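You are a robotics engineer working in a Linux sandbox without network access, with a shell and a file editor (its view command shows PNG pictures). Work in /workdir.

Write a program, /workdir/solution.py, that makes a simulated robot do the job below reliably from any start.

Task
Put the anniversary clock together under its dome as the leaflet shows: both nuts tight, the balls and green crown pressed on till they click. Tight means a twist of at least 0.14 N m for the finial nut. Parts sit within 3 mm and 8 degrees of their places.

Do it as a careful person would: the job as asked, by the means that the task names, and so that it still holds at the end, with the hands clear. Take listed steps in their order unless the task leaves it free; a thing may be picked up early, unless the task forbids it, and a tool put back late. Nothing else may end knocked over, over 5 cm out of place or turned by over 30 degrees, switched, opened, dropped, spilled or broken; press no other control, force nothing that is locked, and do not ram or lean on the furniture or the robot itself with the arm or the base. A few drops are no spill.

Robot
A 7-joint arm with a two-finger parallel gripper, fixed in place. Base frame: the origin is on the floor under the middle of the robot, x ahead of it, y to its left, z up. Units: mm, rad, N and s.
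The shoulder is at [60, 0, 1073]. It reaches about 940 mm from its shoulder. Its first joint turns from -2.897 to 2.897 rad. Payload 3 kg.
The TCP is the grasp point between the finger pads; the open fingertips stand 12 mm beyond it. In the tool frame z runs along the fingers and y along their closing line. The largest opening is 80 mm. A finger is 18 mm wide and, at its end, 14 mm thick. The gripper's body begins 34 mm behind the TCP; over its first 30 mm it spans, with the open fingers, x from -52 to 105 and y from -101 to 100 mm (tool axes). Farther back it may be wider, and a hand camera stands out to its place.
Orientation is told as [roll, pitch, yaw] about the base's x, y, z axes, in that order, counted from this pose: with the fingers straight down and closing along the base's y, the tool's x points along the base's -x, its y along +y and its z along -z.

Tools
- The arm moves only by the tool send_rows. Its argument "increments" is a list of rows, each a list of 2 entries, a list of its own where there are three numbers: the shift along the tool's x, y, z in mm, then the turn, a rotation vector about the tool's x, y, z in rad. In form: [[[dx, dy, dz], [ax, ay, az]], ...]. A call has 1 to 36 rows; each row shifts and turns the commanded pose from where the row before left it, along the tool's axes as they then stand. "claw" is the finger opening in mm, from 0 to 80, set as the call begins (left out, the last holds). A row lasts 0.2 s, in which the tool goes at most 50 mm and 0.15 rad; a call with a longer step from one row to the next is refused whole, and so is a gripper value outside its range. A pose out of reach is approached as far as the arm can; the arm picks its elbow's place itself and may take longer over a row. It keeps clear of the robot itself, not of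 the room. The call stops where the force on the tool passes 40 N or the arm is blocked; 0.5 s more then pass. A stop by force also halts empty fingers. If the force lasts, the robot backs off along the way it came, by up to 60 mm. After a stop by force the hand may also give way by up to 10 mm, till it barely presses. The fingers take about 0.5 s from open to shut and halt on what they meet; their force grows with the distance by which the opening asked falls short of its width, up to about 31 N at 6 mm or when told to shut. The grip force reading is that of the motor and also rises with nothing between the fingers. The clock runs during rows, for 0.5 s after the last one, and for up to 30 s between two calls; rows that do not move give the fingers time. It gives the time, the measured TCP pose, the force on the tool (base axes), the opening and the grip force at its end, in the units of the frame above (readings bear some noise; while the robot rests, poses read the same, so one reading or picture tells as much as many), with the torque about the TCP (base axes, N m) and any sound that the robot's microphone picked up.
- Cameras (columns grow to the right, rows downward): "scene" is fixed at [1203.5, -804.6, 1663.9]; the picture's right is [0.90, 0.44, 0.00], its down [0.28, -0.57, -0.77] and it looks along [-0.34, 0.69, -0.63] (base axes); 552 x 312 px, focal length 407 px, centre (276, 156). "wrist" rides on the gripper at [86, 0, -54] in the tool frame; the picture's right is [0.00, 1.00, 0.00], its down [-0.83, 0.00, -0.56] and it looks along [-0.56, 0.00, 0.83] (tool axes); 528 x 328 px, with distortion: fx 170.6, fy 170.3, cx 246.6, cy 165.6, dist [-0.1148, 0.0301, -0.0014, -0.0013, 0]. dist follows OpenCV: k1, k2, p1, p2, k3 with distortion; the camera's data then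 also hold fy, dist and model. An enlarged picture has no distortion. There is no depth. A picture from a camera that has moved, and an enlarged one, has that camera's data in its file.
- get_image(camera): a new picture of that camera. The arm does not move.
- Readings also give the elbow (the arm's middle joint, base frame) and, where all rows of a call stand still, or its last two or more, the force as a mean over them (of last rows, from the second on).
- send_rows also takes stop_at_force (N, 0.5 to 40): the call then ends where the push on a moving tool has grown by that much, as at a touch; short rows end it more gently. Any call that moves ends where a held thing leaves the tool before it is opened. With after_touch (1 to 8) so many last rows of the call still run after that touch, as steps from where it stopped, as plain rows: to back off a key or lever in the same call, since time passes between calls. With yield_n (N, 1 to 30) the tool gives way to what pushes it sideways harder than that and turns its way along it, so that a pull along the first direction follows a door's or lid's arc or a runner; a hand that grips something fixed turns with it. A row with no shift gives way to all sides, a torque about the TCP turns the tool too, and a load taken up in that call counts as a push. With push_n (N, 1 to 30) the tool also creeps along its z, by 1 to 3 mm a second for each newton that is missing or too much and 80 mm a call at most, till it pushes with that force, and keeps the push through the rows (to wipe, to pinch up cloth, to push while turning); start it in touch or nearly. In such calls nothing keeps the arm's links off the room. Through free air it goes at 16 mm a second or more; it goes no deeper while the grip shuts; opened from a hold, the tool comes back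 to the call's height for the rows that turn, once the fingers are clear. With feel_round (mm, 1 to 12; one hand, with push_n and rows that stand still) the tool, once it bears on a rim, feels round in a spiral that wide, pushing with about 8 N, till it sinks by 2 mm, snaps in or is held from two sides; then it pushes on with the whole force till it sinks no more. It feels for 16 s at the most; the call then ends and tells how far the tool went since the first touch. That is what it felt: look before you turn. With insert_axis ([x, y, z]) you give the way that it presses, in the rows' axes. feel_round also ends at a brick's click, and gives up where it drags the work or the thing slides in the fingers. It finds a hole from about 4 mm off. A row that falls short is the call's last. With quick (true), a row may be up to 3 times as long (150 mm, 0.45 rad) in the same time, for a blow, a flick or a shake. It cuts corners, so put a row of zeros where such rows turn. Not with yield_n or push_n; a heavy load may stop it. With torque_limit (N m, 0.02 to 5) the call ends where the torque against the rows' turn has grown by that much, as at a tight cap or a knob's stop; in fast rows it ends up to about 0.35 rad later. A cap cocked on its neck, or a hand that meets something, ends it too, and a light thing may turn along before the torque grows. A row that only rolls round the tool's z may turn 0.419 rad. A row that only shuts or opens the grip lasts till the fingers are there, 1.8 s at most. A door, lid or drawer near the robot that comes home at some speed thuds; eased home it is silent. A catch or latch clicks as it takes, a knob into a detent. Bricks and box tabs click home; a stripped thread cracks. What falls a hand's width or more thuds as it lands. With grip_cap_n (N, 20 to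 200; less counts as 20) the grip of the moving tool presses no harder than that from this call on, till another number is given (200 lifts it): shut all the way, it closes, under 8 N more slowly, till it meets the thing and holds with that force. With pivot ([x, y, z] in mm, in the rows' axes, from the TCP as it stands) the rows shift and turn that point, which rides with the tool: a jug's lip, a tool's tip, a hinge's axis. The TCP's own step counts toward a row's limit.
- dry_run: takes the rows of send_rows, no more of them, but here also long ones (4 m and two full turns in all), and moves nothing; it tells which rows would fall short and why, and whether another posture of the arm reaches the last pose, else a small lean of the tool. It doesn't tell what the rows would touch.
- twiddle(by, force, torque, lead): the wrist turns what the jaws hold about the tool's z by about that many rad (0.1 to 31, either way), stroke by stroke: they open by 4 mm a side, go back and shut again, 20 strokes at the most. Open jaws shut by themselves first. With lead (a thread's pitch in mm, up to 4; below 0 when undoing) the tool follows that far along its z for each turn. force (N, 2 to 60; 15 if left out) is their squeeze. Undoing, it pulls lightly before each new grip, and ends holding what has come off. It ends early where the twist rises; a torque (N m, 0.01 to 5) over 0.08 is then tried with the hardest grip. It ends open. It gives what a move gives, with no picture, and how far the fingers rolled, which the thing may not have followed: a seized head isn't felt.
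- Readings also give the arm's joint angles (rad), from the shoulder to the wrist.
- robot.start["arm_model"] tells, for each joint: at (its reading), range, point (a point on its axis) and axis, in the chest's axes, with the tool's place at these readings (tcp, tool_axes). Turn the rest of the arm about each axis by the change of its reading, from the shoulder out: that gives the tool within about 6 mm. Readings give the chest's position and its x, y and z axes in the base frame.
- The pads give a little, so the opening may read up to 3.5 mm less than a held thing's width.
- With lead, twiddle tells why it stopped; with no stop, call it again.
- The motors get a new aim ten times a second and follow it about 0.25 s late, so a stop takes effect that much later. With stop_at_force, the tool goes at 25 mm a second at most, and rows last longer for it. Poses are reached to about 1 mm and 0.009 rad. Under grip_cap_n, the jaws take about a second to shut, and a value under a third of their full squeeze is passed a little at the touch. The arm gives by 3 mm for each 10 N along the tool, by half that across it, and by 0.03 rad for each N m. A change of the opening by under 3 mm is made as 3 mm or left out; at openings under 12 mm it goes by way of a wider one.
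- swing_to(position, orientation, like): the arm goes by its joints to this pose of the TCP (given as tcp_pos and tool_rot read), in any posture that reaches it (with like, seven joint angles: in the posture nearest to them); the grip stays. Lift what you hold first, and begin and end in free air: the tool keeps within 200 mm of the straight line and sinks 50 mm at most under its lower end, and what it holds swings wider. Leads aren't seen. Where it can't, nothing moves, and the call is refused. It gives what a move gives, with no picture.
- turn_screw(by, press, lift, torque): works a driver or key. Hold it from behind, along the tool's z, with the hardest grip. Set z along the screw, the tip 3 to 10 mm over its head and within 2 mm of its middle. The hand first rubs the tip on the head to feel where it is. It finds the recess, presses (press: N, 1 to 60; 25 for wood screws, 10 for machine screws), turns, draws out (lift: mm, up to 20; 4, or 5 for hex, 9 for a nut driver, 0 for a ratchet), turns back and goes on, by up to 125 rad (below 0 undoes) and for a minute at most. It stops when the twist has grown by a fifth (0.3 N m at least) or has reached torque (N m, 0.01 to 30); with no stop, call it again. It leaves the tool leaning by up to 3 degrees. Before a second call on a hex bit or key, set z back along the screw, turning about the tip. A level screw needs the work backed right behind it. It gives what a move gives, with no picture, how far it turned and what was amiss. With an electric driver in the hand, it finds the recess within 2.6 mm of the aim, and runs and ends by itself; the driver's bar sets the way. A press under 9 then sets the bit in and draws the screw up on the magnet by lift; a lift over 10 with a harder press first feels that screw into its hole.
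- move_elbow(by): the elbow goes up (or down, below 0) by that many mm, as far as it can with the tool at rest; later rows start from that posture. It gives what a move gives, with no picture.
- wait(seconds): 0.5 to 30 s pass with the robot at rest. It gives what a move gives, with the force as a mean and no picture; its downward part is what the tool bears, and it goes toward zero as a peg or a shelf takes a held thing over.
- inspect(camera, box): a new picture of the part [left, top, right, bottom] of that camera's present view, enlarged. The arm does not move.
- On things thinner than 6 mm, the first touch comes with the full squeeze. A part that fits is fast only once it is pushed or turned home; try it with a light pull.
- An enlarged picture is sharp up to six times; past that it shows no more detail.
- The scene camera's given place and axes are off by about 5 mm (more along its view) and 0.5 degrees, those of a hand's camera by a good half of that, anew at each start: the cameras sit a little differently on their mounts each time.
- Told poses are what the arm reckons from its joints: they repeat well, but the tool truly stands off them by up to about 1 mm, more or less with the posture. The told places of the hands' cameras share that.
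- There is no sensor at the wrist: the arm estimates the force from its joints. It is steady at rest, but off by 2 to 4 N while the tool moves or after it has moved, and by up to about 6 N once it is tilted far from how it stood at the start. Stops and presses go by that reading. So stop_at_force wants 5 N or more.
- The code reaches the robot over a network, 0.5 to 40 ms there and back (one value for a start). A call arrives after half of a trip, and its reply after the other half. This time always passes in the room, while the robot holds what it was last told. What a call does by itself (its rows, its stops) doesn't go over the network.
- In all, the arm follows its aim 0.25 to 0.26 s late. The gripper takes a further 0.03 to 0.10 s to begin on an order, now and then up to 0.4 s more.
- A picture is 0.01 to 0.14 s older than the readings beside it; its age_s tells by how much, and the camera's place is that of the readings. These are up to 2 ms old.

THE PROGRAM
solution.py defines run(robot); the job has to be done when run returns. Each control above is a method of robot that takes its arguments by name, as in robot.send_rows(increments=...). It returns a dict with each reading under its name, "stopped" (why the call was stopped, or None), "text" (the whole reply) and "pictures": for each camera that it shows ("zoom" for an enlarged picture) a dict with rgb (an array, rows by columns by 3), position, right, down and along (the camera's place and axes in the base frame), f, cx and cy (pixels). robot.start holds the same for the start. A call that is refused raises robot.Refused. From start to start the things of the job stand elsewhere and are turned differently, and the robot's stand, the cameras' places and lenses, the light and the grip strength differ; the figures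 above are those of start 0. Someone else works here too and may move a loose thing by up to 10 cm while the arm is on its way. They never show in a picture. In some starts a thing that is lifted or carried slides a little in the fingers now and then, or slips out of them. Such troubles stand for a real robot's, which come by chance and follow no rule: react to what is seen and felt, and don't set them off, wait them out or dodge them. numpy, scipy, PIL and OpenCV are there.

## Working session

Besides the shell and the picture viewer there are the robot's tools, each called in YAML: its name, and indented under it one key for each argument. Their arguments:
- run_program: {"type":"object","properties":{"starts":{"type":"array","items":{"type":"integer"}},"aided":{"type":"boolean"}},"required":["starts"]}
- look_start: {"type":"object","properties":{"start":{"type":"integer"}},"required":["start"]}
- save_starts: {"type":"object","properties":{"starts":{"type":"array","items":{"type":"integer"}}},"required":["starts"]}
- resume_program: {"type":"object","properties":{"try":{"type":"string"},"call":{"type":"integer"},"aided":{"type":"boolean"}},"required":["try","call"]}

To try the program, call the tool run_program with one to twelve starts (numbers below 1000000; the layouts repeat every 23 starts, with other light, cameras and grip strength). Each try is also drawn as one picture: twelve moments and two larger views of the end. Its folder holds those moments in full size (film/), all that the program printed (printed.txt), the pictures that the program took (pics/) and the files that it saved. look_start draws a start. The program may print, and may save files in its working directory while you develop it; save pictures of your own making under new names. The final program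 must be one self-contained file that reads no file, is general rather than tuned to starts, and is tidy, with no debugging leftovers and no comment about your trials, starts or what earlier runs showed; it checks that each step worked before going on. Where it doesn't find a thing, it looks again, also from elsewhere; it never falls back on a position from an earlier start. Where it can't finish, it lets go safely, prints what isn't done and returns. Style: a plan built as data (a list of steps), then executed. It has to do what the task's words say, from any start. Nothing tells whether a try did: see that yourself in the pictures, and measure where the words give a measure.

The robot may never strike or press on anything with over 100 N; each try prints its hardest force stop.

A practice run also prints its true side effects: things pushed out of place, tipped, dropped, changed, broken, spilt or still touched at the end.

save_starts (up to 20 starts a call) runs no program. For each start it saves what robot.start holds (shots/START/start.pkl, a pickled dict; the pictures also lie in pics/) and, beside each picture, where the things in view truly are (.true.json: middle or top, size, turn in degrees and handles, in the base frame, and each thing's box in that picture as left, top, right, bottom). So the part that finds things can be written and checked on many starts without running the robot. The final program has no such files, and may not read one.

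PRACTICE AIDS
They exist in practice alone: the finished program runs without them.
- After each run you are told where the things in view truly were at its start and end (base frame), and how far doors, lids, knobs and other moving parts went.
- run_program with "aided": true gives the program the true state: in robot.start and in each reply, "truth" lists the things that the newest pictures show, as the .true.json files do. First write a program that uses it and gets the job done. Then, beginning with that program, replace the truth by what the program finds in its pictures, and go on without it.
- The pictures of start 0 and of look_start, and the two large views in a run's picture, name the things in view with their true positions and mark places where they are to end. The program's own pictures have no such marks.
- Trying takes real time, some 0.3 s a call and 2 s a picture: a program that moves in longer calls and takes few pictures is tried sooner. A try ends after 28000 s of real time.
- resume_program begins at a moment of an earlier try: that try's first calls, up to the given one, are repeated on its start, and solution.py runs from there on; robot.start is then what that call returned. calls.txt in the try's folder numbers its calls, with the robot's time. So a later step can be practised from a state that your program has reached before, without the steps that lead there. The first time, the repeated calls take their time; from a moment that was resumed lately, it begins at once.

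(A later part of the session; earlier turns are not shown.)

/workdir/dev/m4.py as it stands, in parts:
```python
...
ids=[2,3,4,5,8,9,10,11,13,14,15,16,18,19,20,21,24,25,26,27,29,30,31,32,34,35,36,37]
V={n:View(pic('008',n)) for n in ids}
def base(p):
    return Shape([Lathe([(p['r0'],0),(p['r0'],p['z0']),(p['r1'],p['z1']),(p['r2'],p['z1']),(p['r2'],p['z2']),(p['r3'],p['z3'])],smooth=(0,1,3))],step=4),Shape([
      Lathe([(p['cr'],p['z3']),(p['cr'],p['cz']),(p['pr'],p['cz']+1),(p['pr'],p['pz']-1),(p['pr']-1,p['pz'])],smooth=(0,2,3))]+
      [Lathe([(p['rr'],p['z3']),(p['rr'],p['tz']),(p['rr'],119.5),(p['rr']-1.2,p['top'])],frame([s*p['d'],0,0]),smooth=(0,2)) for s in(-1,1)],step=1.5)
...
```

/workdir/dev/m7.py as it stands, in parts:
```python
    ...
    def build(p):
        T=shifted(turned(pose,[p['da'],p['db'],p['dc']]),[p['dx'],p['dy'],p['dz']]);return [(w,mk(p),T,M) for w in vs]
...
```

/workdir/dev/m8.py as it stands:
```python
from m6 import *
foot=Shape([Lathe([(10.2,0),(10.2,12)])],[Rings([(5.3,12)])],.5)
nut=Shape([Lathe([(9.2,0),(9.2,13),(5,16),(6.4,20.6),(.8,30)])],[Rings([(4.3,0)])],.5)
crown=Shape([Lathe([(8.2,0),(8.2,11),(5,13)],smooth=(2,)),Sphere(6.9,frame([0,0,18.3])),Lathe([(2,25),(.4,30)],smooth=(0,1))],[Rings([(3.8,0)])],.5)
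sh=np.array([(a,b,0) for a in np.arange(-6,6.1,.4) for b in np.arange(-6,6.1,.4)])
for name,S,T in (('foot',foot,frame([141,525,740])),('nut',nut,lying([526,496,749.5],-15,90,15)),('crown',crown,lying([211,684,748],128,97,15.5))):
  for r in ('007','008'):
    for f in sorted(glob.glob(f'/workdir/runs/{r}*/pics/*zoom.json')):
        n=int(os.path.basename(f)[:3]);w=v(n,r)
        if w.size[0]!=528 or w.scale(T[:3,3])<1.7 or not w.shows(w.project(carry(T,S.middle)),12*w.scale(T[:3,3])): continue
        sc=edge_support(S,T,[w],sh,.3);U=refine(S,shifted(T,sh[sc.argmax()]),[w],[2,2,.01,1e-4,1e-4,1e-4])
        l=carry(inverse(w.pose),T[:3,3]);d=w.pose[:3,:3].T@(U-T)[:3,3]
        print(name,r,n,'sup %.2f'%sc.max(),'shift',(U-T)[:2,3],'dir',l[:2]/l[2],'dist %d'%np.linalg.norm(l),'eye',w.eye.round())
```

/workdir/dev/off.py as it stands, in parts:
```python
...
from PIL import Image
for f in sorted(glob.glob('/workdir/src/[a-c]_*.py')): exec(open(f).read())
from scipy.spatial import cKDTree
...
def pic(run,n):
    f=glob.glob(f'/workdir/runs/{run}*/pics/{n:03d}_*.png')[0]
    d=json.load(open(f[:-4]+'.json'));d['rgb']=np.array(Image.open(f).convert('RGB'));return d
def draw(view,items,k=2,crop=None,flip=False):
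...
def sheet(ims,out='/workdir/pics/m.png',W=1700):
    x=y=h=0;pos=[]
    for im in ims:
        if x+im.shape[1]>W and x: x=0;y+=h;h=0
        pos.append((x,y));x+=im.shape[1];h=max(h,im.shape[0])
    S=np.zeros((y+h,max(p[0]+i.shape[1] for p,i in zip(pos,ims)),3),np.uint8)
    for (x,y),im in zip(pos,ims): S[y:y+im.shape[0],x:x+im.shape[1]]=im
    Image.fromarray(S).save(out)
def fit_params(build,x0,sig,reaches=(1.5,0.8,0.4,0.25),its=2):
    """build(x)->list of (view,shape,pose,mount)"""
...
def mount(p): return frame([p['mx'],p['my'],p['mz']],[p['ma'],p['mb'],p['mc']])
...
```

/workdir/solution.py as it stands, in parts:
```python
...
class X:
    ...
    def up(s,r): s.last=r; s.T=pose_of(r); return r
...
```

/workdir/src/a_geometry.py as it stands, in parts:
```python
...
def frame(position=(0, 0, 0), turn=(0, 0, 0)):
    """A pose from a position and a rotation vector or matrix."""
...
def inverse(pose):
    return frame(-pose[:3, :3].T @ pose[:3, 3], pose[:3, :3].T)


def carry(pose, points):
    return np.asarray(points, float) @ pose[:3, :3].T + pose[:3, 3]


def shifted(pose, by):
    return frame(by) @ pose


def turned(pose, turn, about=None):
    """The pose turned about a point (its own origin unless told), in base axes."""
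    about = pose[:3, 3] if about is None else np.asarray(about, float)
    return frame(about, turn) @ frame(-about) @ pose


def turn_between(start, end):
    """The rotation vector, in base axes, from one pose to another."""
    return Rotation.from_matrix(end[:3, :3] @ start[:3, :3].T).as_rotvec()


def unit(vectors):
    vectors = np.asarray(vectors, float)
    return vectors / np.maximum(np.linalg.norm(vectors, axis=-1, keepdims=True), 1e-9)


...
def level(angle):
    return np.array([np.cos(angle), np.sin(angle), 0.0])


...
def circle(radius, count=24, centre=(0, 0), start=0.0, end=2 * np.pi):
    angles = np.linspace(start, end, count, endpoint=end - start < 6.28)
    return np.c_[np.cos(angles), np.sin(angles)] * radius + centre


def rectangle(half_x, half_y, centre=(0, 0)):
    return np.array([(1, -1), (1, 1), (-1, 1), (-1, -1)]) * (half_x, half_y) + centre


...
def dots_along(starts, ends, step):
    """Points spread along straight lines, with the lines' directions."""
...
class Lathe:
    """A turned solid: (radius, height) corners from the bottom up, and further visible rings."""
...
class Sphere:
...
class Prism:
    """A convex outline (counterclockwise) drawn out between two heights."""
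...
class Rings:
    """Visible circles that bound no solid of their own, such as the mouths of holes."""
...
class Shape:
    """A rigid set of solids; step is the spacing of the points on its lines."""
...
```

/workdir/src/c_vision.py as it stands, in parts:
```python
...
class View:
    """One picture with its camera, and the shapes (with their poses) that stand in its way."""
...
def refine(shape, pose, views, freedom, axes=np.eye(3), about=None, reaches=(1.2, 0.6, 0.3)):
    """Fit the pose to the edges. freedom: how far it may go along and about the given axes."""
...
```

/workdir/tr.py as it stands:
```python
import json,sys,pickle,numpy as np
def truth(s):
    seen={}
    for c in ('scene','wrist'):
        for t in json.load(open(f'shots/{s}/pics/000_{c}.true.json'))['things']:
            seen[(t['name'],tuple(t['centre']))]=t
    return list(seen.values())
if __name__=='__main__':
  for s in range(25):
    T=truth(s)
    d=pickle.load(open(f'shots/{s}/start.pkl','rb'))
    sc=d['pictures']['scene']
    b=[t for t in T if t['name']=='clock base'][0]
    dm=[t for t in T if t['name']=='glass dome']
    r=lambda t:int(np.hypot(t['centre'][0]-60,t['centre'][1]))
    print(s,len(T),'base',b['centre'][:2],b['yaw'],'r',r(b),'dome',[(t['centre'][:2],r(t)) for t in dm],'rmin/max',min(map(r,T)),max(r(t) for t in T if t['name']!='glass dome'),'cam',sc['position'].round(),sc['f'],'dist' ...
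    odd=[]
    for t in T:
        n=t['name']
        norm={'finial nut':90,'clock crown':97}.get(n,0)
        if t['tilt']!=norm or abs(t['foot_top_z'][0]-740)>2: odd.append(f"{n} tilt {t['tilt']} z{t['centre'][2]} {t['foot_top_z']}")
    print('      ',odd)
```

```bash
cd /workdir/dev && cat > m11.py <<'E'
from m4 import *
p=pickle.load(open('p008b.pkl','rb'))
p.update(mx=3.55,my=-2.08,mz=-5.5,ma=.0029,mb=-.0007,mc=-.0015)
for k in ('z1','z2','z3','cz','pz','tz','top'): p[k]+=3
p['top']+=.8;p['tz']+=.8;p['r1']+=1;p['r2']+=1;p['r3']+=1
S=dict(mx=0,my=0,mz=0,ma=0,mb=0,mc=0,x=1,y=1,z=0,a=.02,r0=0,z0=0,**{'*':5})
p=fit_params(build,p,S,(1.5,.8,.5,.4,.3,.3))
pickle.dump(p,open('p008b.pkl','wb'))
S.update(MS)
q=fit_params(build,p,S,(.5,.4,.3,.3,.3))
build(p)
a,b=base(p);T=frame([p['x'],p['y'],p['z']],[0,0,p['a']]);sh=Shape(a.solids+b.solids,step=2)
for k in range(7):
    vs=[V[n] for n in ids[4*k:4*k+4]]
    for v in vs: v.pose=v.told@mount(p)
    U=refine(sh,T,vs,[2,2,2,1e-4,1e-4,.02]);print(U[:3,3]-T[:3,3],1000*turn_between(T,U))
E
python3 m11.py; python3 m8.py; sed -i "s/^0 and //" m7.py; python3 m7.py
```

```text
rms 0.17962553927467964 x=300.6(0.006) y=489.8(0.007) a=-0.001555(0.0002) r1=74.95(0.01) z1=21.04(0.03) r2=64.8(0.01) z2=27.45(0.03) r3=61.98(0.01) z3=30.64(0.03) cr=6.021(0.03) cz=33.44(0.06) pr=2.213(0.02) pz=58.76(0.06) rr=2.889(0.007) tz=105.2(0.05) d=48.08(0.009) top=120.9(0.03) fs=1(5)
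rms 0.15581342511767696 mx=4.276(0.06) my=-2.043(0.06) mz=-4.339(0.2) ma=0.003944(0.0003) mb=-0.003353(0.0003) mc=0.0009101(0.0003) x=300.5(0.006) y=489.9(0.008) a=-0.002999(0.0004) r1=74.6(0.07) z1=20.87(0.04) r2=64.47(0.06) z2=27.33(0.05) r3=61.7(0.04) z3=30.43(0.05) cr=6.011(0.02) cz=33.27(0.07) pr=2.338(0.02) pz=58.41(0.07) rr=2.926(0.006) tz=104.8(0.09) d=47.82(0.04) top=120.4(0.1) fs=1(5)
[-0.19  0.03 -0.44] [ 0.01 -0.01 -4.3 ]
[-0.1   0.05  0.28] [-0.   -0.03  1.63]
[-0.14 -0.07 -0.05] [ 0.02 -0.03  0.09]
[-0.04 -0.08  0.02] [0.02 0.01 2.57]
[0.28 0.16 0.13] [-0.   -0.   -0.04]
[ 0.17 -0.15  0.12] [ 0.01 -0.02  6.32]
[ 0.12  0.33 -0.1 ] [0.01 0.01 4.99]
foot 007 17 sup 0.84 shift [ 1.06 -1.2 ] dir [ 0.49 -0.05] dist 358 eye [296. 273. 942.]
foot 007 44 sup 0.81 shift [ 0.16 -0.7 ] dir [-0.04 -0.08] dist 225 eye [131. 396. 925.]
foot 008 36 sup 0.87 shift [ 0.53 -0.2 ] dir [0.26 0.31] dist 321 eye [342. 448. 979.]
nut 007 66 sup 0.68 shift [ 0.   -2.01] dir [0.32 0.13] dist 254 eye [363. 374. 914.]
nut 007 68 sup 0.70 shift [ 0.02 -1.91] dir [0.32 0.13] dist 254 eye [363. 374. 914.]
nut 008 21 sup 0.71 shift [ 1.09 -0.36] dir [-0.19  0.22] dist 416 eye [144. 427. 932.]
crown 007 13 sup 0.30 shift [ 2.84 -0.85] dir [0.18 0.18] dist 449 eye [296. 273. 942.]
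crown 007 28 sup 0.75 shift [ 1.55 -0.84] dir [0.27 0.04] dist 279 eye [295. 473. 932.]
crown 007 33 sup 0.60 shift [ 1.02 -0.03] dir [ 0.34 -0.16] dist 228 eye [252. 600. 964.]
crown 007 39 sup 0.62 shift [0.79 0.07] dir [-0.07  0.03] dist 233 eye [187. 668. 981.]
crown 008 31 sup 0.77 shift [ 0.86 -0.75] dir [0.13 0.21] dist 405 eye [317. 323. 933.]
pend
rms 0.11068011793008077 hr=10.07(0.03) hz=5.661(0.05) hz2=9.7(0.07) sr=5.175(0.02) k0=41.96(0.08) kr=7.223(0.02) k1=50.09(0.08) tr=2.642(0.07) top=55.2(0.1) R=25.97(0.02) dr=5.92(0.02) dh=4.722(0.04) pr=2.368(0.02) pz=13.73(0.04) aw=3.191(0.02) ah=3.311(0.04) dx=1.03(0.01) dy=-0.00311(0.02) dz=0.02695(0.03) dc=0.006692(0.0006)
foot
rms 0.16702488010356634 r=10.48(0.02) h=11.43(0.06) c=5.365(0.03) b=3.3(2) ch=2(2) dx=0.7028(0.03) dy=-0.4695(0.04) dz=-0.03606(0.05)
pillar
rms 0.0850139877150097 r=7.816(0.02) h=61.17(0.07) c=5.302(0.07) dx=0.6108(0.02) dy=0.7857(0.06) dz=-0.004176(0.05)
nut
rms 0.1147983543633208 r=9.666(0.03) h=12.73(0.06) n=5.414(0.08) nz=16.36(0.1) b=6.866(0.05) bz=20.67(0.07) t=1.194(0.08) top=29.84(0.1) c=4(2) dx=0.5494(0.06) dy=0.6441(0.1) dz=0.004802(0.05) dc=0.002169(0.004)
nut
rms 0.10179345499708747 r=8.712(0.05) h=13.23(0.09) n=5.436(0.3) nz=15.4(0.2) b=5.399(0.1) bz=21.95(0.2) t=0.3274(0.3) top=29.85(0.5) c=3.891(0.09) dx=0.6173(0.08) dy=-1.12(0.08) dz=-0.0004487(0.05) dc=0.03279(0.005)
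crown
rms 0.1117129794466034 r=8.008(0.03) h=11.05(0.05) s=7.016(0.04) sz=19.54(0.08) top=32.19(0.5) c=2.919(0.07) dx=0.6837(0.03) dy=-0.01578(0.04) dz=-0.1877(0.07) dc=-0.001727(0.002)
mov
rms 0.12679794708822345 cz=40.16(0.06) r=29.55(0.03) y0=-15.41(0.05) y1=11.73(0.05) rb=31.38(0.04) y2=14.35(0.06) rd=29(0.05) y3=16.19(0.05) fx=22.86(0.06) fy=14.43(0.04) fz=11.4(0.09) cr=6.56(0.06) c1=70.72(0.09) top=78.83(0.1) dx=0.1335(0.03) dy=-0.4401(0.03) dz=-0.04282(0.05) dc=-0.00336(0.001)
plat
rms 0.13107092398234782 w=16.45(0.06) l=59.66(0.1) t=1.45(0.08) pr=2.594(0.04) pz=10.84(0.1) pd=11.82(0.07) c=3.792(0.06) d=47.33(0.1) dx=1.027(0.1) dy=-0.5481(0.03) dz=1.345(0.1) da=-0.01236(0.005) db=-0.01241(0.004) dc=-0.01421(0.002)
```

```bash
cd /workdir/dev && cat > m12.py <<'E'
from off import *
L=pickle.load(open(glob.glob('../runs/009*/log.pkl')[0],'rb'))
Ms=np.array([inverse(d['T'])@View(d).told for d in L if d['tag']=='raw'])
print(Ms[:,:3,3].mean(0),Ms[:,:3,3].std(0),Ms[:,:3,2].mean(0)*1000,Ms[:,:3,2].std(0)*1000,Ms[:,:3,0].mean(0)*1000)
Mt=frame(Ms[:,:3,3].mean(0),Rotation.from_matrix(Ms[:,:3,:3]).mean().as_matrix())
VS=[(View(pic('008',n)),g) for n,g in((41,80),(43,50),(45,20),(48,0))]
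class Strokes:
    def __init__(s,a,b): s.a,s.b,s.at=np.array(a,float),np.array(b,float),np.eye(4)
    def lines(s,eye,step): return dots_along(s.a,s.b,step)
def fingers(p,g):
    A=[];B=[]
    for s in(-1,1):
        y=lambda d:s*(g/2+d)
        for a,b in (((p['x'],y(p['w']),p['z0']),(p['x'],y(p['w']),p['z1']-2)),   # pad / plate seam
                    ((p['x2'],y(p['w2']),p['z0']),(p['x2'],y(p['w2']),p['z1']-2)),   # plate outer edge
                    ((p['xt'],y(2),p['z1']),(p['xt'],y(p['w2']-1.5),p['z1'])),   # tip
                    ((-p['xb'],y(2),p['z0']),(-p['xb'],y(p['w']-2),p['z0'])),  # far back edge of pad
                    ): A.append(a);B.append(b)
    return Shape([Sphere(.01,frame([0,0,300]))],[Strokes(A,B)],.5)
p=dict(mx=3.9,my=-2.08,mz=-5.2,ma=.0033,mb=-.002,mc=-.0005,x=8.8,x2=8.8,xt=8,xb=8.8,w=9.5,w2=14.5,z0=-5,z1=12)
class Sh(Shape): pass
def build(p):
    out=[]
    for v,g in VS:
        s=fingers(p,g);s.middle=np.zeros(3);out.append((v,s,v.told@inverse(Mt),mount(p)))
    return out
if __name__=='__main__':
    p=fit_params(build,p,dict(mx=1,my=0,mz=0,ma=0,mb=0,mc=.003,z1=0,z0=.5),(1,.6,.4,.3,.2))
    sheet([draw(v,[(s,T)],1.6,25) for v,s,T,m in build(p)])
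E
python3 m12.py
```

```text
[ 86.43   0.04 -53.6 ] [0.18 0.13 0.2 ] [-562.3    -0.88  826.93] [0.37 0.6  0.25] [   0.19 1000.      1.2 ]
rms 0.05686205400620924 mx=3.974(0.04) mc=0.0004447(0.0007) x=8.868(0.2) x2=9.165(0.2) xt=7.369(0.05) xb=7.667(0.9) w=9.451(0.07) w2=14.32(0.08) z0=-4.865(0.5)
```

View /workdir/pics/m.png

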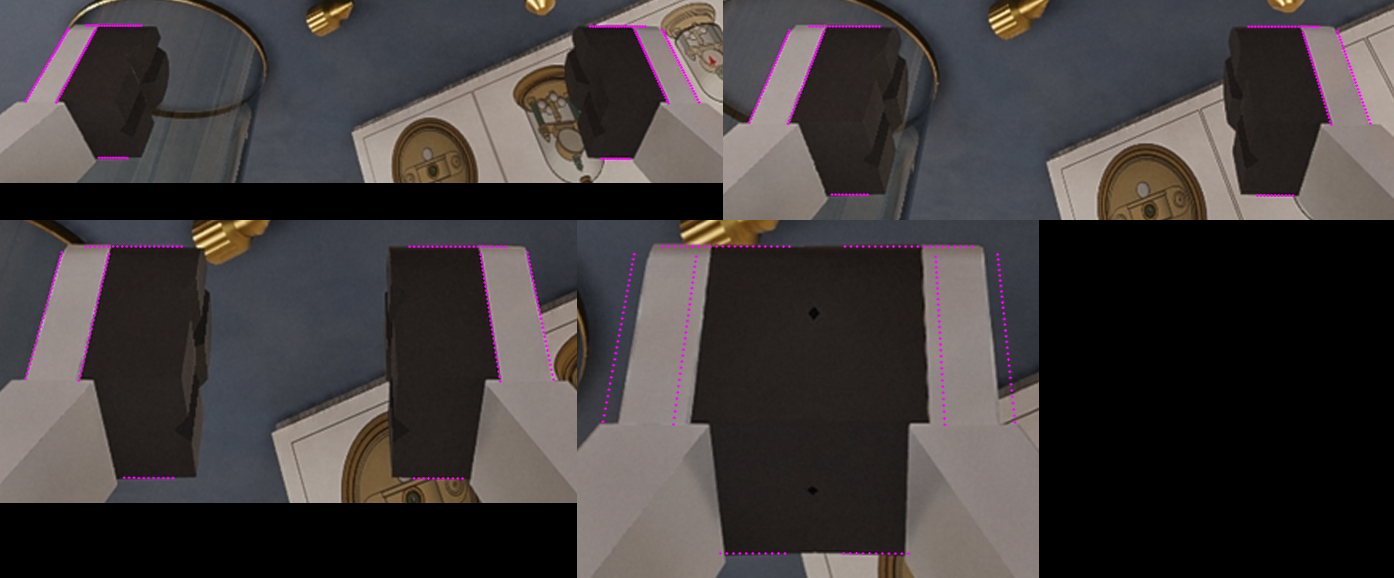

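```bash
cd /workdir
cat > src/b_parts.py <<'E'


# ---------------------------------------------------------------------------
# The kit and what else stands on the table. A part's z is its axis as built, from its underside.
# ---------------------------------------------------------------------------

ROD_X, ROD_TOP, PLINTH_TOP = 48.0, 121.0, 30.5
PIN_CIRCLE, BOARD_TOP = 26.0, 11.0


def pin(radius, bottom, top, x=0.0, y=0.0):
    return Lathe([(radius, bottom), (radius, top - 1.1), (radius - 1.1, top)], frame((x, y, 0)), smooth=(0, 1))


def stadium(half_length, radius):
    return np.r_[circle(radius, 11, (half_length - radius, 0), -np.pi / 2, np.pi / 2),
                 circle(radius, 11, (radius - half_length, 0), np.pi / 2, 1.5 * np.pi)]


def quarter(index):
    return frame(turn=Z * index * np.pi / 2)


BASE = Shape(
    [Lathe([(81, 0), (81, 10), (74.8, 21), (64.7, 21.01), (64.7, 27.4), (61.9, PLINTH_TOP)], smooth=(0, 1, 3)),
     Lathe([(6, PLINTH_TOP), (6, 33.3)], smooth=(0,)), pin(2.35, 33.3, 58.6)]
    + [Lathe([(3, PLINTH_TOP), (3, 105), (3, ROD_TOP - 1.5), (1.8, ROD_TOP)], frame(X * side * ROD_X), smooth=(0, 2))
       for side in (-1, 1)], step=2.0)
PENDULUM = Shape(
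    [Lathe([(10, 0), (10, 5.6), (5.2, 9.7), (5.2, 40), (7.25, 42), (7.25, 50), (2.7, 55.2)], smooth=(0, 3))]
    + [solid for k in range(4) for solid in (
        Lathe([(5.95, 0), (5.95, 4.8)], quarter(k) @ frame(X * PIN_CIRCLE)),
        pin(2.35, 4.8, 13.8, *level(k * np.pi / 2)[:2] * PIN_CIRCLE),
        Prism(rectangle(7, 3.1, (15, 0)), 0.5, 3.4, quarter(k)))], step=1.0)
BALL = Shape([Sphere(9.5, frame(Z * 8.5))], step=0.5)
FOOT = Shape([Lathe([(10.5, 0), (10.5, 12)])], [Rings([(5.35, 0), (5.35, 12)])], step=0.8)
PILLAR = Shape([Lathe([(7.85, 0), (7.85, 62)])], [Rings([(5.3, 0), (5.3, 62)])], step=1.0)
PLATFORM = Shape([Prism(stadium(60, 17), 0, 4), pin(2.5, 4, 13.5, -12), pin(2.5, 4, 13.5, 12)],
                 [Rings([(5.2, 4)], frame(X * side * ROD_X)) for side in (-1, 1)], step=1.5)
NUT = Shape([Lathe([(9.5, 0), (9.5, 12.8), (5.3, 16.3), (6.8, 20.7), (1.1, 30)])], [Rings([(4.2, 0)])], step=0.7)
MOVEMENT = Shape(
    [Lathe([(28.6, -15.4), (29.6, -14.4), (29.6, 11.7), (31.4, 11.8), (31.4, 14.4), (29, 16.2)],
           frame(Z * 40.2, X * np.pi / 2), smooth=(2,)),
     Prism(rectangle(22.9, 14.4), 0, 11.3), Lathe([(6.6, 68), (6.6, 71)], smooth=(0,)), pin(2.3, 71, 79.2)], step=1.5)
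CROWN = Shape([Lathe([(8.1, 0), (8.1, 11.1), (5, 13)], smooth=(2,)), Sphere(7, frame(Z * 19)),
               Lathe([(2, 25), (0.4, 31)], smooth=(0, 1))], [Rings([(3.8, 0)])], step=0.7)
DOME = Shape(
    [Lathe([(70, 0), (70, 3)]), Lathe([(68.5, 3), (68.5, 142)], smooth=(0, 1)), Sphere(68.5, frame(Z * 142)),
     Lathe([(11.8, 208), (11.8, 211), (5.9, 214.5), (5.9, 220), (11.8, 223.5), (11.8, 233.5), (7, 237.5)], smooth=(0,))],
    step=2.0)
BOARD = Shape([Prism(rectangle(110, 55), 0, BOARD_TOP)], step=4.0)
REST = Shape([Prism(rectangle(55, 27), 0, 6)] + [Prism(rectangle(4, 25, (x, 0)), 6, 18) for x in (-30, 30)], step=3.0)
LEAFLET = Shape([Prism(rectangle(215, 165, (0, 165)), -3, 0, frame(turn=X * np.pi / 3))], step=8.0)


def hand_shape(opening):
    """The gripper with its camera, in the tool's frame."""
    def across(outline, low, high):
        return Prism(outline, -high, -low, frame(turn=X * np.pi / 2))

    tip = [(-9, -6), (9, -6), (9, 10.5), (7.5, 12), (-7.5, 12), (-9, 10.5)]
    solids = [across([(-29, -112), (29, -112), (24.5, -70), (20.5, -45), (15.5, -34), (-15.5, -34), (-20.5, -45),
                      (-24.5, -70)], -102, 102),
              Prism(rectangle(11, 15, (-41, 0)), -84, -45),
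              across([(90, -83), (110, -68), (94, -47), (74, -61)], -15, 15),
              across([(28, -99), (82, -76), (78, -65), (24, -88)], -6, 6),
              Lathe([(45, -200), (45, -108)]), Prism(rectangle(36, 30, (0, -62)), -152, -108)]
    for side in (-1, 1):
        for outline, inner, outer in ((tip, 0, 14.5), (rectangle(10, 4.5, (0, -10.5)), 9, 21),
                                      (rectangle(11, 9.5, (0, -24.5)), 11, 26)):
            solids.append(across(outline, *sorted(side * (opening / 2 + np.array([inner, outer])))))
    return Shape(solids)
E
cat > src/d_arm.py <<'E'


# ---------------------------------------------------------------------------
# The arm: its joints, and moving it along paths of tool poses
# ---------------------------------------------------------------------------

STILL = [[0, 0, 0], [0, 0, 0]]


class Trouble(Exception):
    """A step did not go as it should."""


class Joints:
    """The arm's model: where the tool is for some joint angles, and the other way round."""

    MARGIN = 0.07
    STRETCHED = 0.6

    def __init__(self, start):
        model = start["arm_model"]
        chest = frame(start["chest position"], np.array(start["chest axes"]).T)
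        self.zero = np.array(model["at"])
        self.points = carry(chest, model["point"])
        self.axes = unit(np.array(model["axis"]) @ chest[:3, :3].T)
        self.tool = chest @ frame(model["tcp"], Rotation.from_matrix(np.array(model["tool_axes"]).T).as_matrix())
        self.low, self.high = (np.array(model["range"]) + (self.MARGIN, -self.MARGIN)).T
        self.low[3] = self.STRETCHED
        self.shoulder = self.points[1]

    def forward(self, angles):
        """Tool poses, and each joint's point and axis, for rows of joint angles."""
        angles = np.atleast_2d(angles)
        pose = np.tile(np.eye(4), (len(angles), 1, 1))
        points, axes = [], []
        for point, axis, angle in zip(self.points, self.axes, (angles - self.zero).T):
            points.append(pose[:, :3, :3] @ point + pose[:, :3, 3])
            axes.append(pose[:, :3, :3] @ axis)
            cross = np.cross(np.eye(3), axis)
            link = np.tile(np.eye(4), (len(angles), 1, 1))
            link[:, :3, :3] += np.sin(angle)[:, None, None] * cross + (1 - np.cos(angle))[:, None, None] * (cross @ cross)
            link[:, :3, 3] = point - link[:, :3, :3] @ point
            pose = pose @ link
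        return pose @ self.tool, np.stack(points, 1), np.stack(axes, 1)

    def first_guess(self, poses):
        """Elbow-up angles that point the arm at each pose and turn the hand its way."""
        wrist = poses[:, :3, 3] - 200 * poses[:, :3, 2] - self.shoulder
        angles = np.tile([0.0, 0.3, 0.0, 1.9, 0.0, 0.94, 0.0], (len(poses), 1))
        angles[:, 0] = np.arctan2(wrist[:, 1], wrist[:, 0])
        left = Rotation.from_matrix(self.forward(angles)[0][:, :3, :3].transpose(0, 2, 1) @ poses[:, :3, :3]).as_quat()
        middle = (self.low[6] + self.high[6]) / 2
        angles[:, 6] = (2 * np.arctan2(left[:, 2], left[:, 3]) - middle + np.pi) % (2 * np.pi) - np.pi + middle
        return angles

    def solve(self, poses, near=None):
        """Joint angles for each pose, and whether they reach it. Without near, the elbow is kept up."""
        poses = np.reshape(poses, (-1, 4, 4))
        angles = self.first_guess(poses) if near is None else np.array(np.broadcast_to(near, (len(poses), 7)), float)
        ease = np.array([1, 1, 0.1 if near is None else 0.5, 1, 1, 1, 1])
        for _ in range(40):
            angles = np.clip(angles, self.low, self.high)
            reached, points, axes = self.forward(angles)
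            miss = np.c_[(poses[:, :3, 3] - reached[:, :3, 3]) / 300,
                         Rotation.from_matrix(poses[:, :3, :3] @ reached[:, :3, :3].transpose(0, 2, 1)).as_rotvec()]
            if np.abs(miss).max() < 2e-4:
                break
            slopes = np.concatenate([np.cross(axes, reached[:, None, :3, 3] - points) / 300, axes], 2) * ease[:, None]
            step = (slopes @ np.linalg.solve(slopes.transpose(0, 2, 1) @ slopes + 4e-4 * np.eye(6), miss[..., None]))
            step = step[..., 0] * ease
            angles = angles + step / np.maximum(np.abs(step).max(1, keepdims=True) / 0.35, 1)
        return np.clip(angles, self.low, self.high), (np.abs(miss).max(1) < 2e-3) & (np.abs(angles[:, 2]) < 0.9)

    def links(self, angles):
        """Points along the forearm and wrist, each standing for a ball of LINK_RADIUS."""
        points = self.forward(angles)[1]
        elbow, wrist, flange = points[:, 3], points[:, 5], points[:, 6]
        back = flange + unit(flange - self.forward(angles)[0][:, :3, 3]) * 107
        return np.stack([elbow + (wrist - elbow) * share for share in np.linspace(0, 1, 8)] + [back], 1)


LINK_RADIUS = 70.0


def between(start, end, stride=20.0):
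    """Poses along the straight way from one pose to another, without the first."""
    shift, turn = end[:3, 3] - start[:3, 3], turn_between(start, end)
    count = max(1, int(np.ceil(max(np.linalg.norm(shift) / stride, np.linalg.norm(turn) / (0.003 * stride)))))
    return [shifted(turned(start, turn * k / count), shift * k / count) for k in range(1, count + 1)]


class Arm:
    """Sends the robot's calls and keeps its newest readings."""

    def __init__(self, robot):
        self.robot = robot
        self.joints = Joints(robot.start)
        self.take(robot.start)
        self.aim = self.pose

    def take(self, reply):
        self.reply = reply
        self.pose = frame(reply["tcp_pos"], Rotation.from_euler("xyz", reply["tool_rot"]).as_matrix() @ HAND_DOWN)
        self.angles = np.array(reply["joint angles"])
        self.opening = reply["grip_width"]
        self.force = np.array(reply.get("mean force", reply["force"]), float)
        return reply

    def call(self, tool, **arguments):
        """Use a control that leaves the arm's aim wherever the tool ends."""
        reply = self.take(getattr(self.robot, tool)(**arguments))
        self.aim = self.pose
        return reply

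    def follow(self, poses, stride=45.0, rest=0, **options):
        """Move through the poses. Tells whether it came to the last one without a stop."""
        steps = []
        for pose in poses:
            steps += between(steps[-1] if steps else self.aim, pose, stride)
        steps += [steps[-1] if steps else self.aim] * rest
        while steps:
            batch, steps = steps[:36], steps[36:]
            moves = [inverse(before) @ after for before, after in zip([self.aim] + batch, batch)]
            rows = [[move[:3, 3].tolist(), Rotation.from_matrix(move[:3, :3]).as_rotvec().tolist()] for move in moves]
            self.take(self.robot.send_rows(increments=rows, **options))
            self.aim = batch[-1]
            short = (np.linalg.norm(self.pose[:3, 3] - self.aim[:3, 3]) > 6
                     or np.linalg.norm(turn_between(self.pose, self.aim)) > 0.06)
            if self.reply["stopped"] or short:
                self.aim = self.pose
                return False
        return True

    def grip(self, opening, **options):
        self.follow([], rest=2, claw=float(np.clip(opening, 0, 80)), **options)
E
cat > dev/build.sh <<'E'
#!/bin/bash
# build.sh [extra files]: concatenates src into solution.py
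cd /workdir; cat src/[a-z]_*.py "$@" > solution.py; python3 -m py_compile solution.py
E
chmod +x dev/build.sh; cd dev; sed -i 's#src/\[a-c\]_#src/[a-y]_#' off.py; python3 - <<'E'
from off import *
import time
d=pickle.load(open('../shots/1/start.pkl','rb'));J=Joints(d)
L=[l for l in pickle.load(open(glob.glob('../runs/009*/log.pkl')[0],'rb')) if l['tag']=='raw']
T=np.array([l['T'] for l in L]);t=time.time();q,ok=J.solve(T);print(time.time()-t,ok);print(q)
print(J.forward([0.986, 0.246, 0.237, 1.847, -0.452, 0.888, -0.08])[0][0,:3,3],J.forward([2.588, 0.271, -1.93, 2.292, -0.351, 0.6, -1.981])[0][0,:3,3])
P=np.array([frame([60+r,0,752],Rotation.from_euler('xyz',[0,-t,0]).as_matrix()@HAND_DOWN) for r in range(760,900,10) for t in np.radians(range(0,60,5))])
t=time.time();q,ok=J.solve(P);print(time.time()-t);print(ok.reshape(14,12).astype(int))
E
```

```text
0.0034787654876708984 [ True  True  True  True  True  True  True  True  True]
[[ 1.12  0.24 -0.    1.81 -0.    1.1  -0.45]
 [ 1.19  0.63 -0.    1.2  -0.08  1.49 -0.37]
 [ 1.1   0.1   0.    2.12  0.32  0.59 -0.7 ]
 [ 1.36  0.24 -0.    1.86 -0.05  0.96  0.48]
 [ 1.16  0.42  0.    1.57  0.    1.15  0.86]
 [ 1.05  0.4   0.    1.55  0.37  1.3  -0.65]
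 [ 1.03  0.43  0.    1.52  0.1   1.16 -1.21]
 [ 1.21  0.24 -0.    1.85 -0.38  0.87 -0.13]
 [ 1.16  0.24  0.    2.12  0.13  0.6  -0.52]]
[ 330.43  599.59 1060.01] [ 520.58  329.19 1079.37]
0.04234743118286133
[[1 1 1 1 1 1 1 1 1 1 1 0]
 [1 1 1 1 1 1 1 1 1 1 1 0]
 [1 1 1 1 1 1 1 1 1 1 1 0]
 [1 1 1 1 1 1 1 1 1 1 1 1]
 [0 1 1 1 1 1 1 1 1 1 1 1]
 [0 1 1 1 1 1 1 1 1 1 1 1]
 [0 0 1 1 1 1 1 1 1 1 1 1]
 [0 0 0 1 1 1 1 1 1 1 1 1]
 [0 0 0 1 1 1 1 1 1 1 1 1]
 [0 0 0 0 1 1 1 1 1 1 1 1]
 [0 0 0 0 0 1 1 1 1 1 1 1]
 [0 0 0 0 0 0 1 1 1 1 1 1]
 [0 0 0 0 0 0 0 0 1 1 1 1]
 [0 0 0 0 0 0 0 0 0 0 0 0]]
```

```bash
cd /workdir && ls -la . src dev runs && wc -l src/* dev/*
```

```text
.:
total 52
drwxr-xr-x  8 agent agent 4096 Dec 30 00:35 .
drwxr-xr-x 22 root  root  4096 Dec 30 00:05 ..
drwxr-xr-x  2 agent agent 4096 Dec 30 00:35 dev
-rw-r--r--  1 agent agent  641 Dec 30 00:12 mont.py
drwxr-xr-x  2 agent agent 4096 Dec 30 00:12 pics
drwxr-xr-x  9 agent agent 4096 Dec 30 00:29 runs
drwxr-xr-x 27 agent agent 4096 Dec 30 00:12 shots
-rw-r--r--  1 agent agent  733 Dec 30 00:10 show_truth.py
-rw-r--r--  1 agent agent 3259 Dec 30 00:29 solution.py
drwxr-xr-x  2 agent agent 4096 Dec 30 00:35 src
drwxr-xr-x  3 agent agent 4096 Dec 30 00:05 start0
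-rw-r--r--  1 agent agent 1095 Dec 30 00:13 tr.py

dev:
total 100
drwxr-xr-x 2 agent agent 4096 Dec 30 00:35 .
drwxr-xr-x 8 agent agent 4096 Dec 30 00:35 ..
-rwxr-xr-x 1 agent agent  158 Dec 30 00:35 build.sh
-rw-r--r-- 1 agent agent 1489 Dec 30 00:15 e1.py
-rw-r--r-- 1 agent agent 1566 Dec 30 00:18 e2.py
-rw-r--r-- 1 agent agent 1937 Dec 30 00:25 e3.py
-rw-r--r-- 1 agent agent  961 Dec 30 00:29 e4.py
-rw-r--r-- 1 agent agent  873 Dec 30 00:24 m1.py
-rw-r--r-- 1 agent agent 2929 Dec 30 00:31 m10.py
-rw-r--r-- 1 agent agent  734 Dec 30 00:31 m11.py
-rw-r--r-- 1 agent agent 1628 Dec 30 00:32 m12.py
-rw-r--r-- 1 agent agent  866 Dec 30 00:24 m2.py
-rw-r--r-- 1 agent agent 1021 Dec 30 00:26 m3.py
-rw-r--r-- 1 agent agent 1414 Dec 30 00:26 m4.py
-rw-r--r-- 1 agent agent  817 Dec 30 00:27 m5.py
-rw-r--r-- 1 agent agent 1483 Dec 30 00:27 m6.py
-rw-r--r-- 1 agent agent 3496 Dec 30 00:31 m7.py
-rw-r--r-- 1 agent agent 1126 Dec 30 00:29 m8.py
-rw-r--r-- 1 agent agent  727 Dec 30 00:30 m9.py
-rw-r--r-- 1 agent agent 4389 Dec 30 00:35 off.py
-rw-r--r-- 1 agent agent  673 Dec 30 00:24 p007.pkl
-rw-r--r-- 1 agent agent  722 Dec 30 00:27 p008.pkl
-rw-r--r-- 1 agent agent  746 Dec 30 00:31 p008b.pkl
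-rw-r--r-- 1 agent agent 2298 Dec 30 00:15 xlib.py

runs:
total 36
drwxr-xr-x 9 agent agent 4096 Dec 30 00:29 .
drwxr-xr-x 8 agent agent 4096 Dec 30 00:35 ..
drwxr-xr-x 3 agent agent 4096 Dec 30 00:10 002_start1
drwxr-xr-x 4 agent agent 4096 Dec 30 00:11 003_start1
drwxr-xr-x 4 agent agent 4096 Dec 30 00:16 005_start1
drwxr-xr-x 4 agent agent 4096 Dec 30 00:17 006_start1
drwxr-xr-x 4 agent agent 4096 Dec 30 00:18 007_start1
drwxr-xr-x 4 agent agent 4096 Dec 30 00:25 008_start1
drwxr-xr-x 4 agent agent 4096 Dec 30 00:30 009_start1

src:
total 48
drwxr-xr-x 2 agent agent 4096 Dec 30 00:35 .
drwxr-xr-x 8 agent agent 4096 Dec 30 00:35 ..
-rw-r--r-- 1 agent agent 9281 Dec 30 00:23 a_geometry.py
-rw-r--r-- 1 agent agent 4165 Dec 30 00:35 b_parts.py
-rw-r--r-- 1 agent agent 8761 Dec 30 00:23 c_vision.py
-rw-r--r-- 1 agent agent 6620 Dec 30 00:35 d_arm.py
  227 src/a_geometry.py
   72 src/b_parts.py
  173 src/c_vision.py
  135 src/d_arm.py
    3 dev/build.sh
   25 dev/e1.py
   28 dev/e2.py
   32 dev/e3.py
   12 dev/e4.py
   12 dev/m1.py
   52 dev/m10.py
   16 dev/m11.py
   29 dev/m12.py
   16 dev/m2.py
   17 dev/m3.py
   19 dev/m4.py
   20 dev/m5.py
   27 dev/m6.py
   34 dev/m7.py
   13 dev/m8.py
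   12 dev/m9.py
   81 dev/off.py
   23 dev/p007.pkl
   26 dev/p008.pkl
   28 dev/p008b.pkl
   41 dev/xlib.py
 1173 total
```

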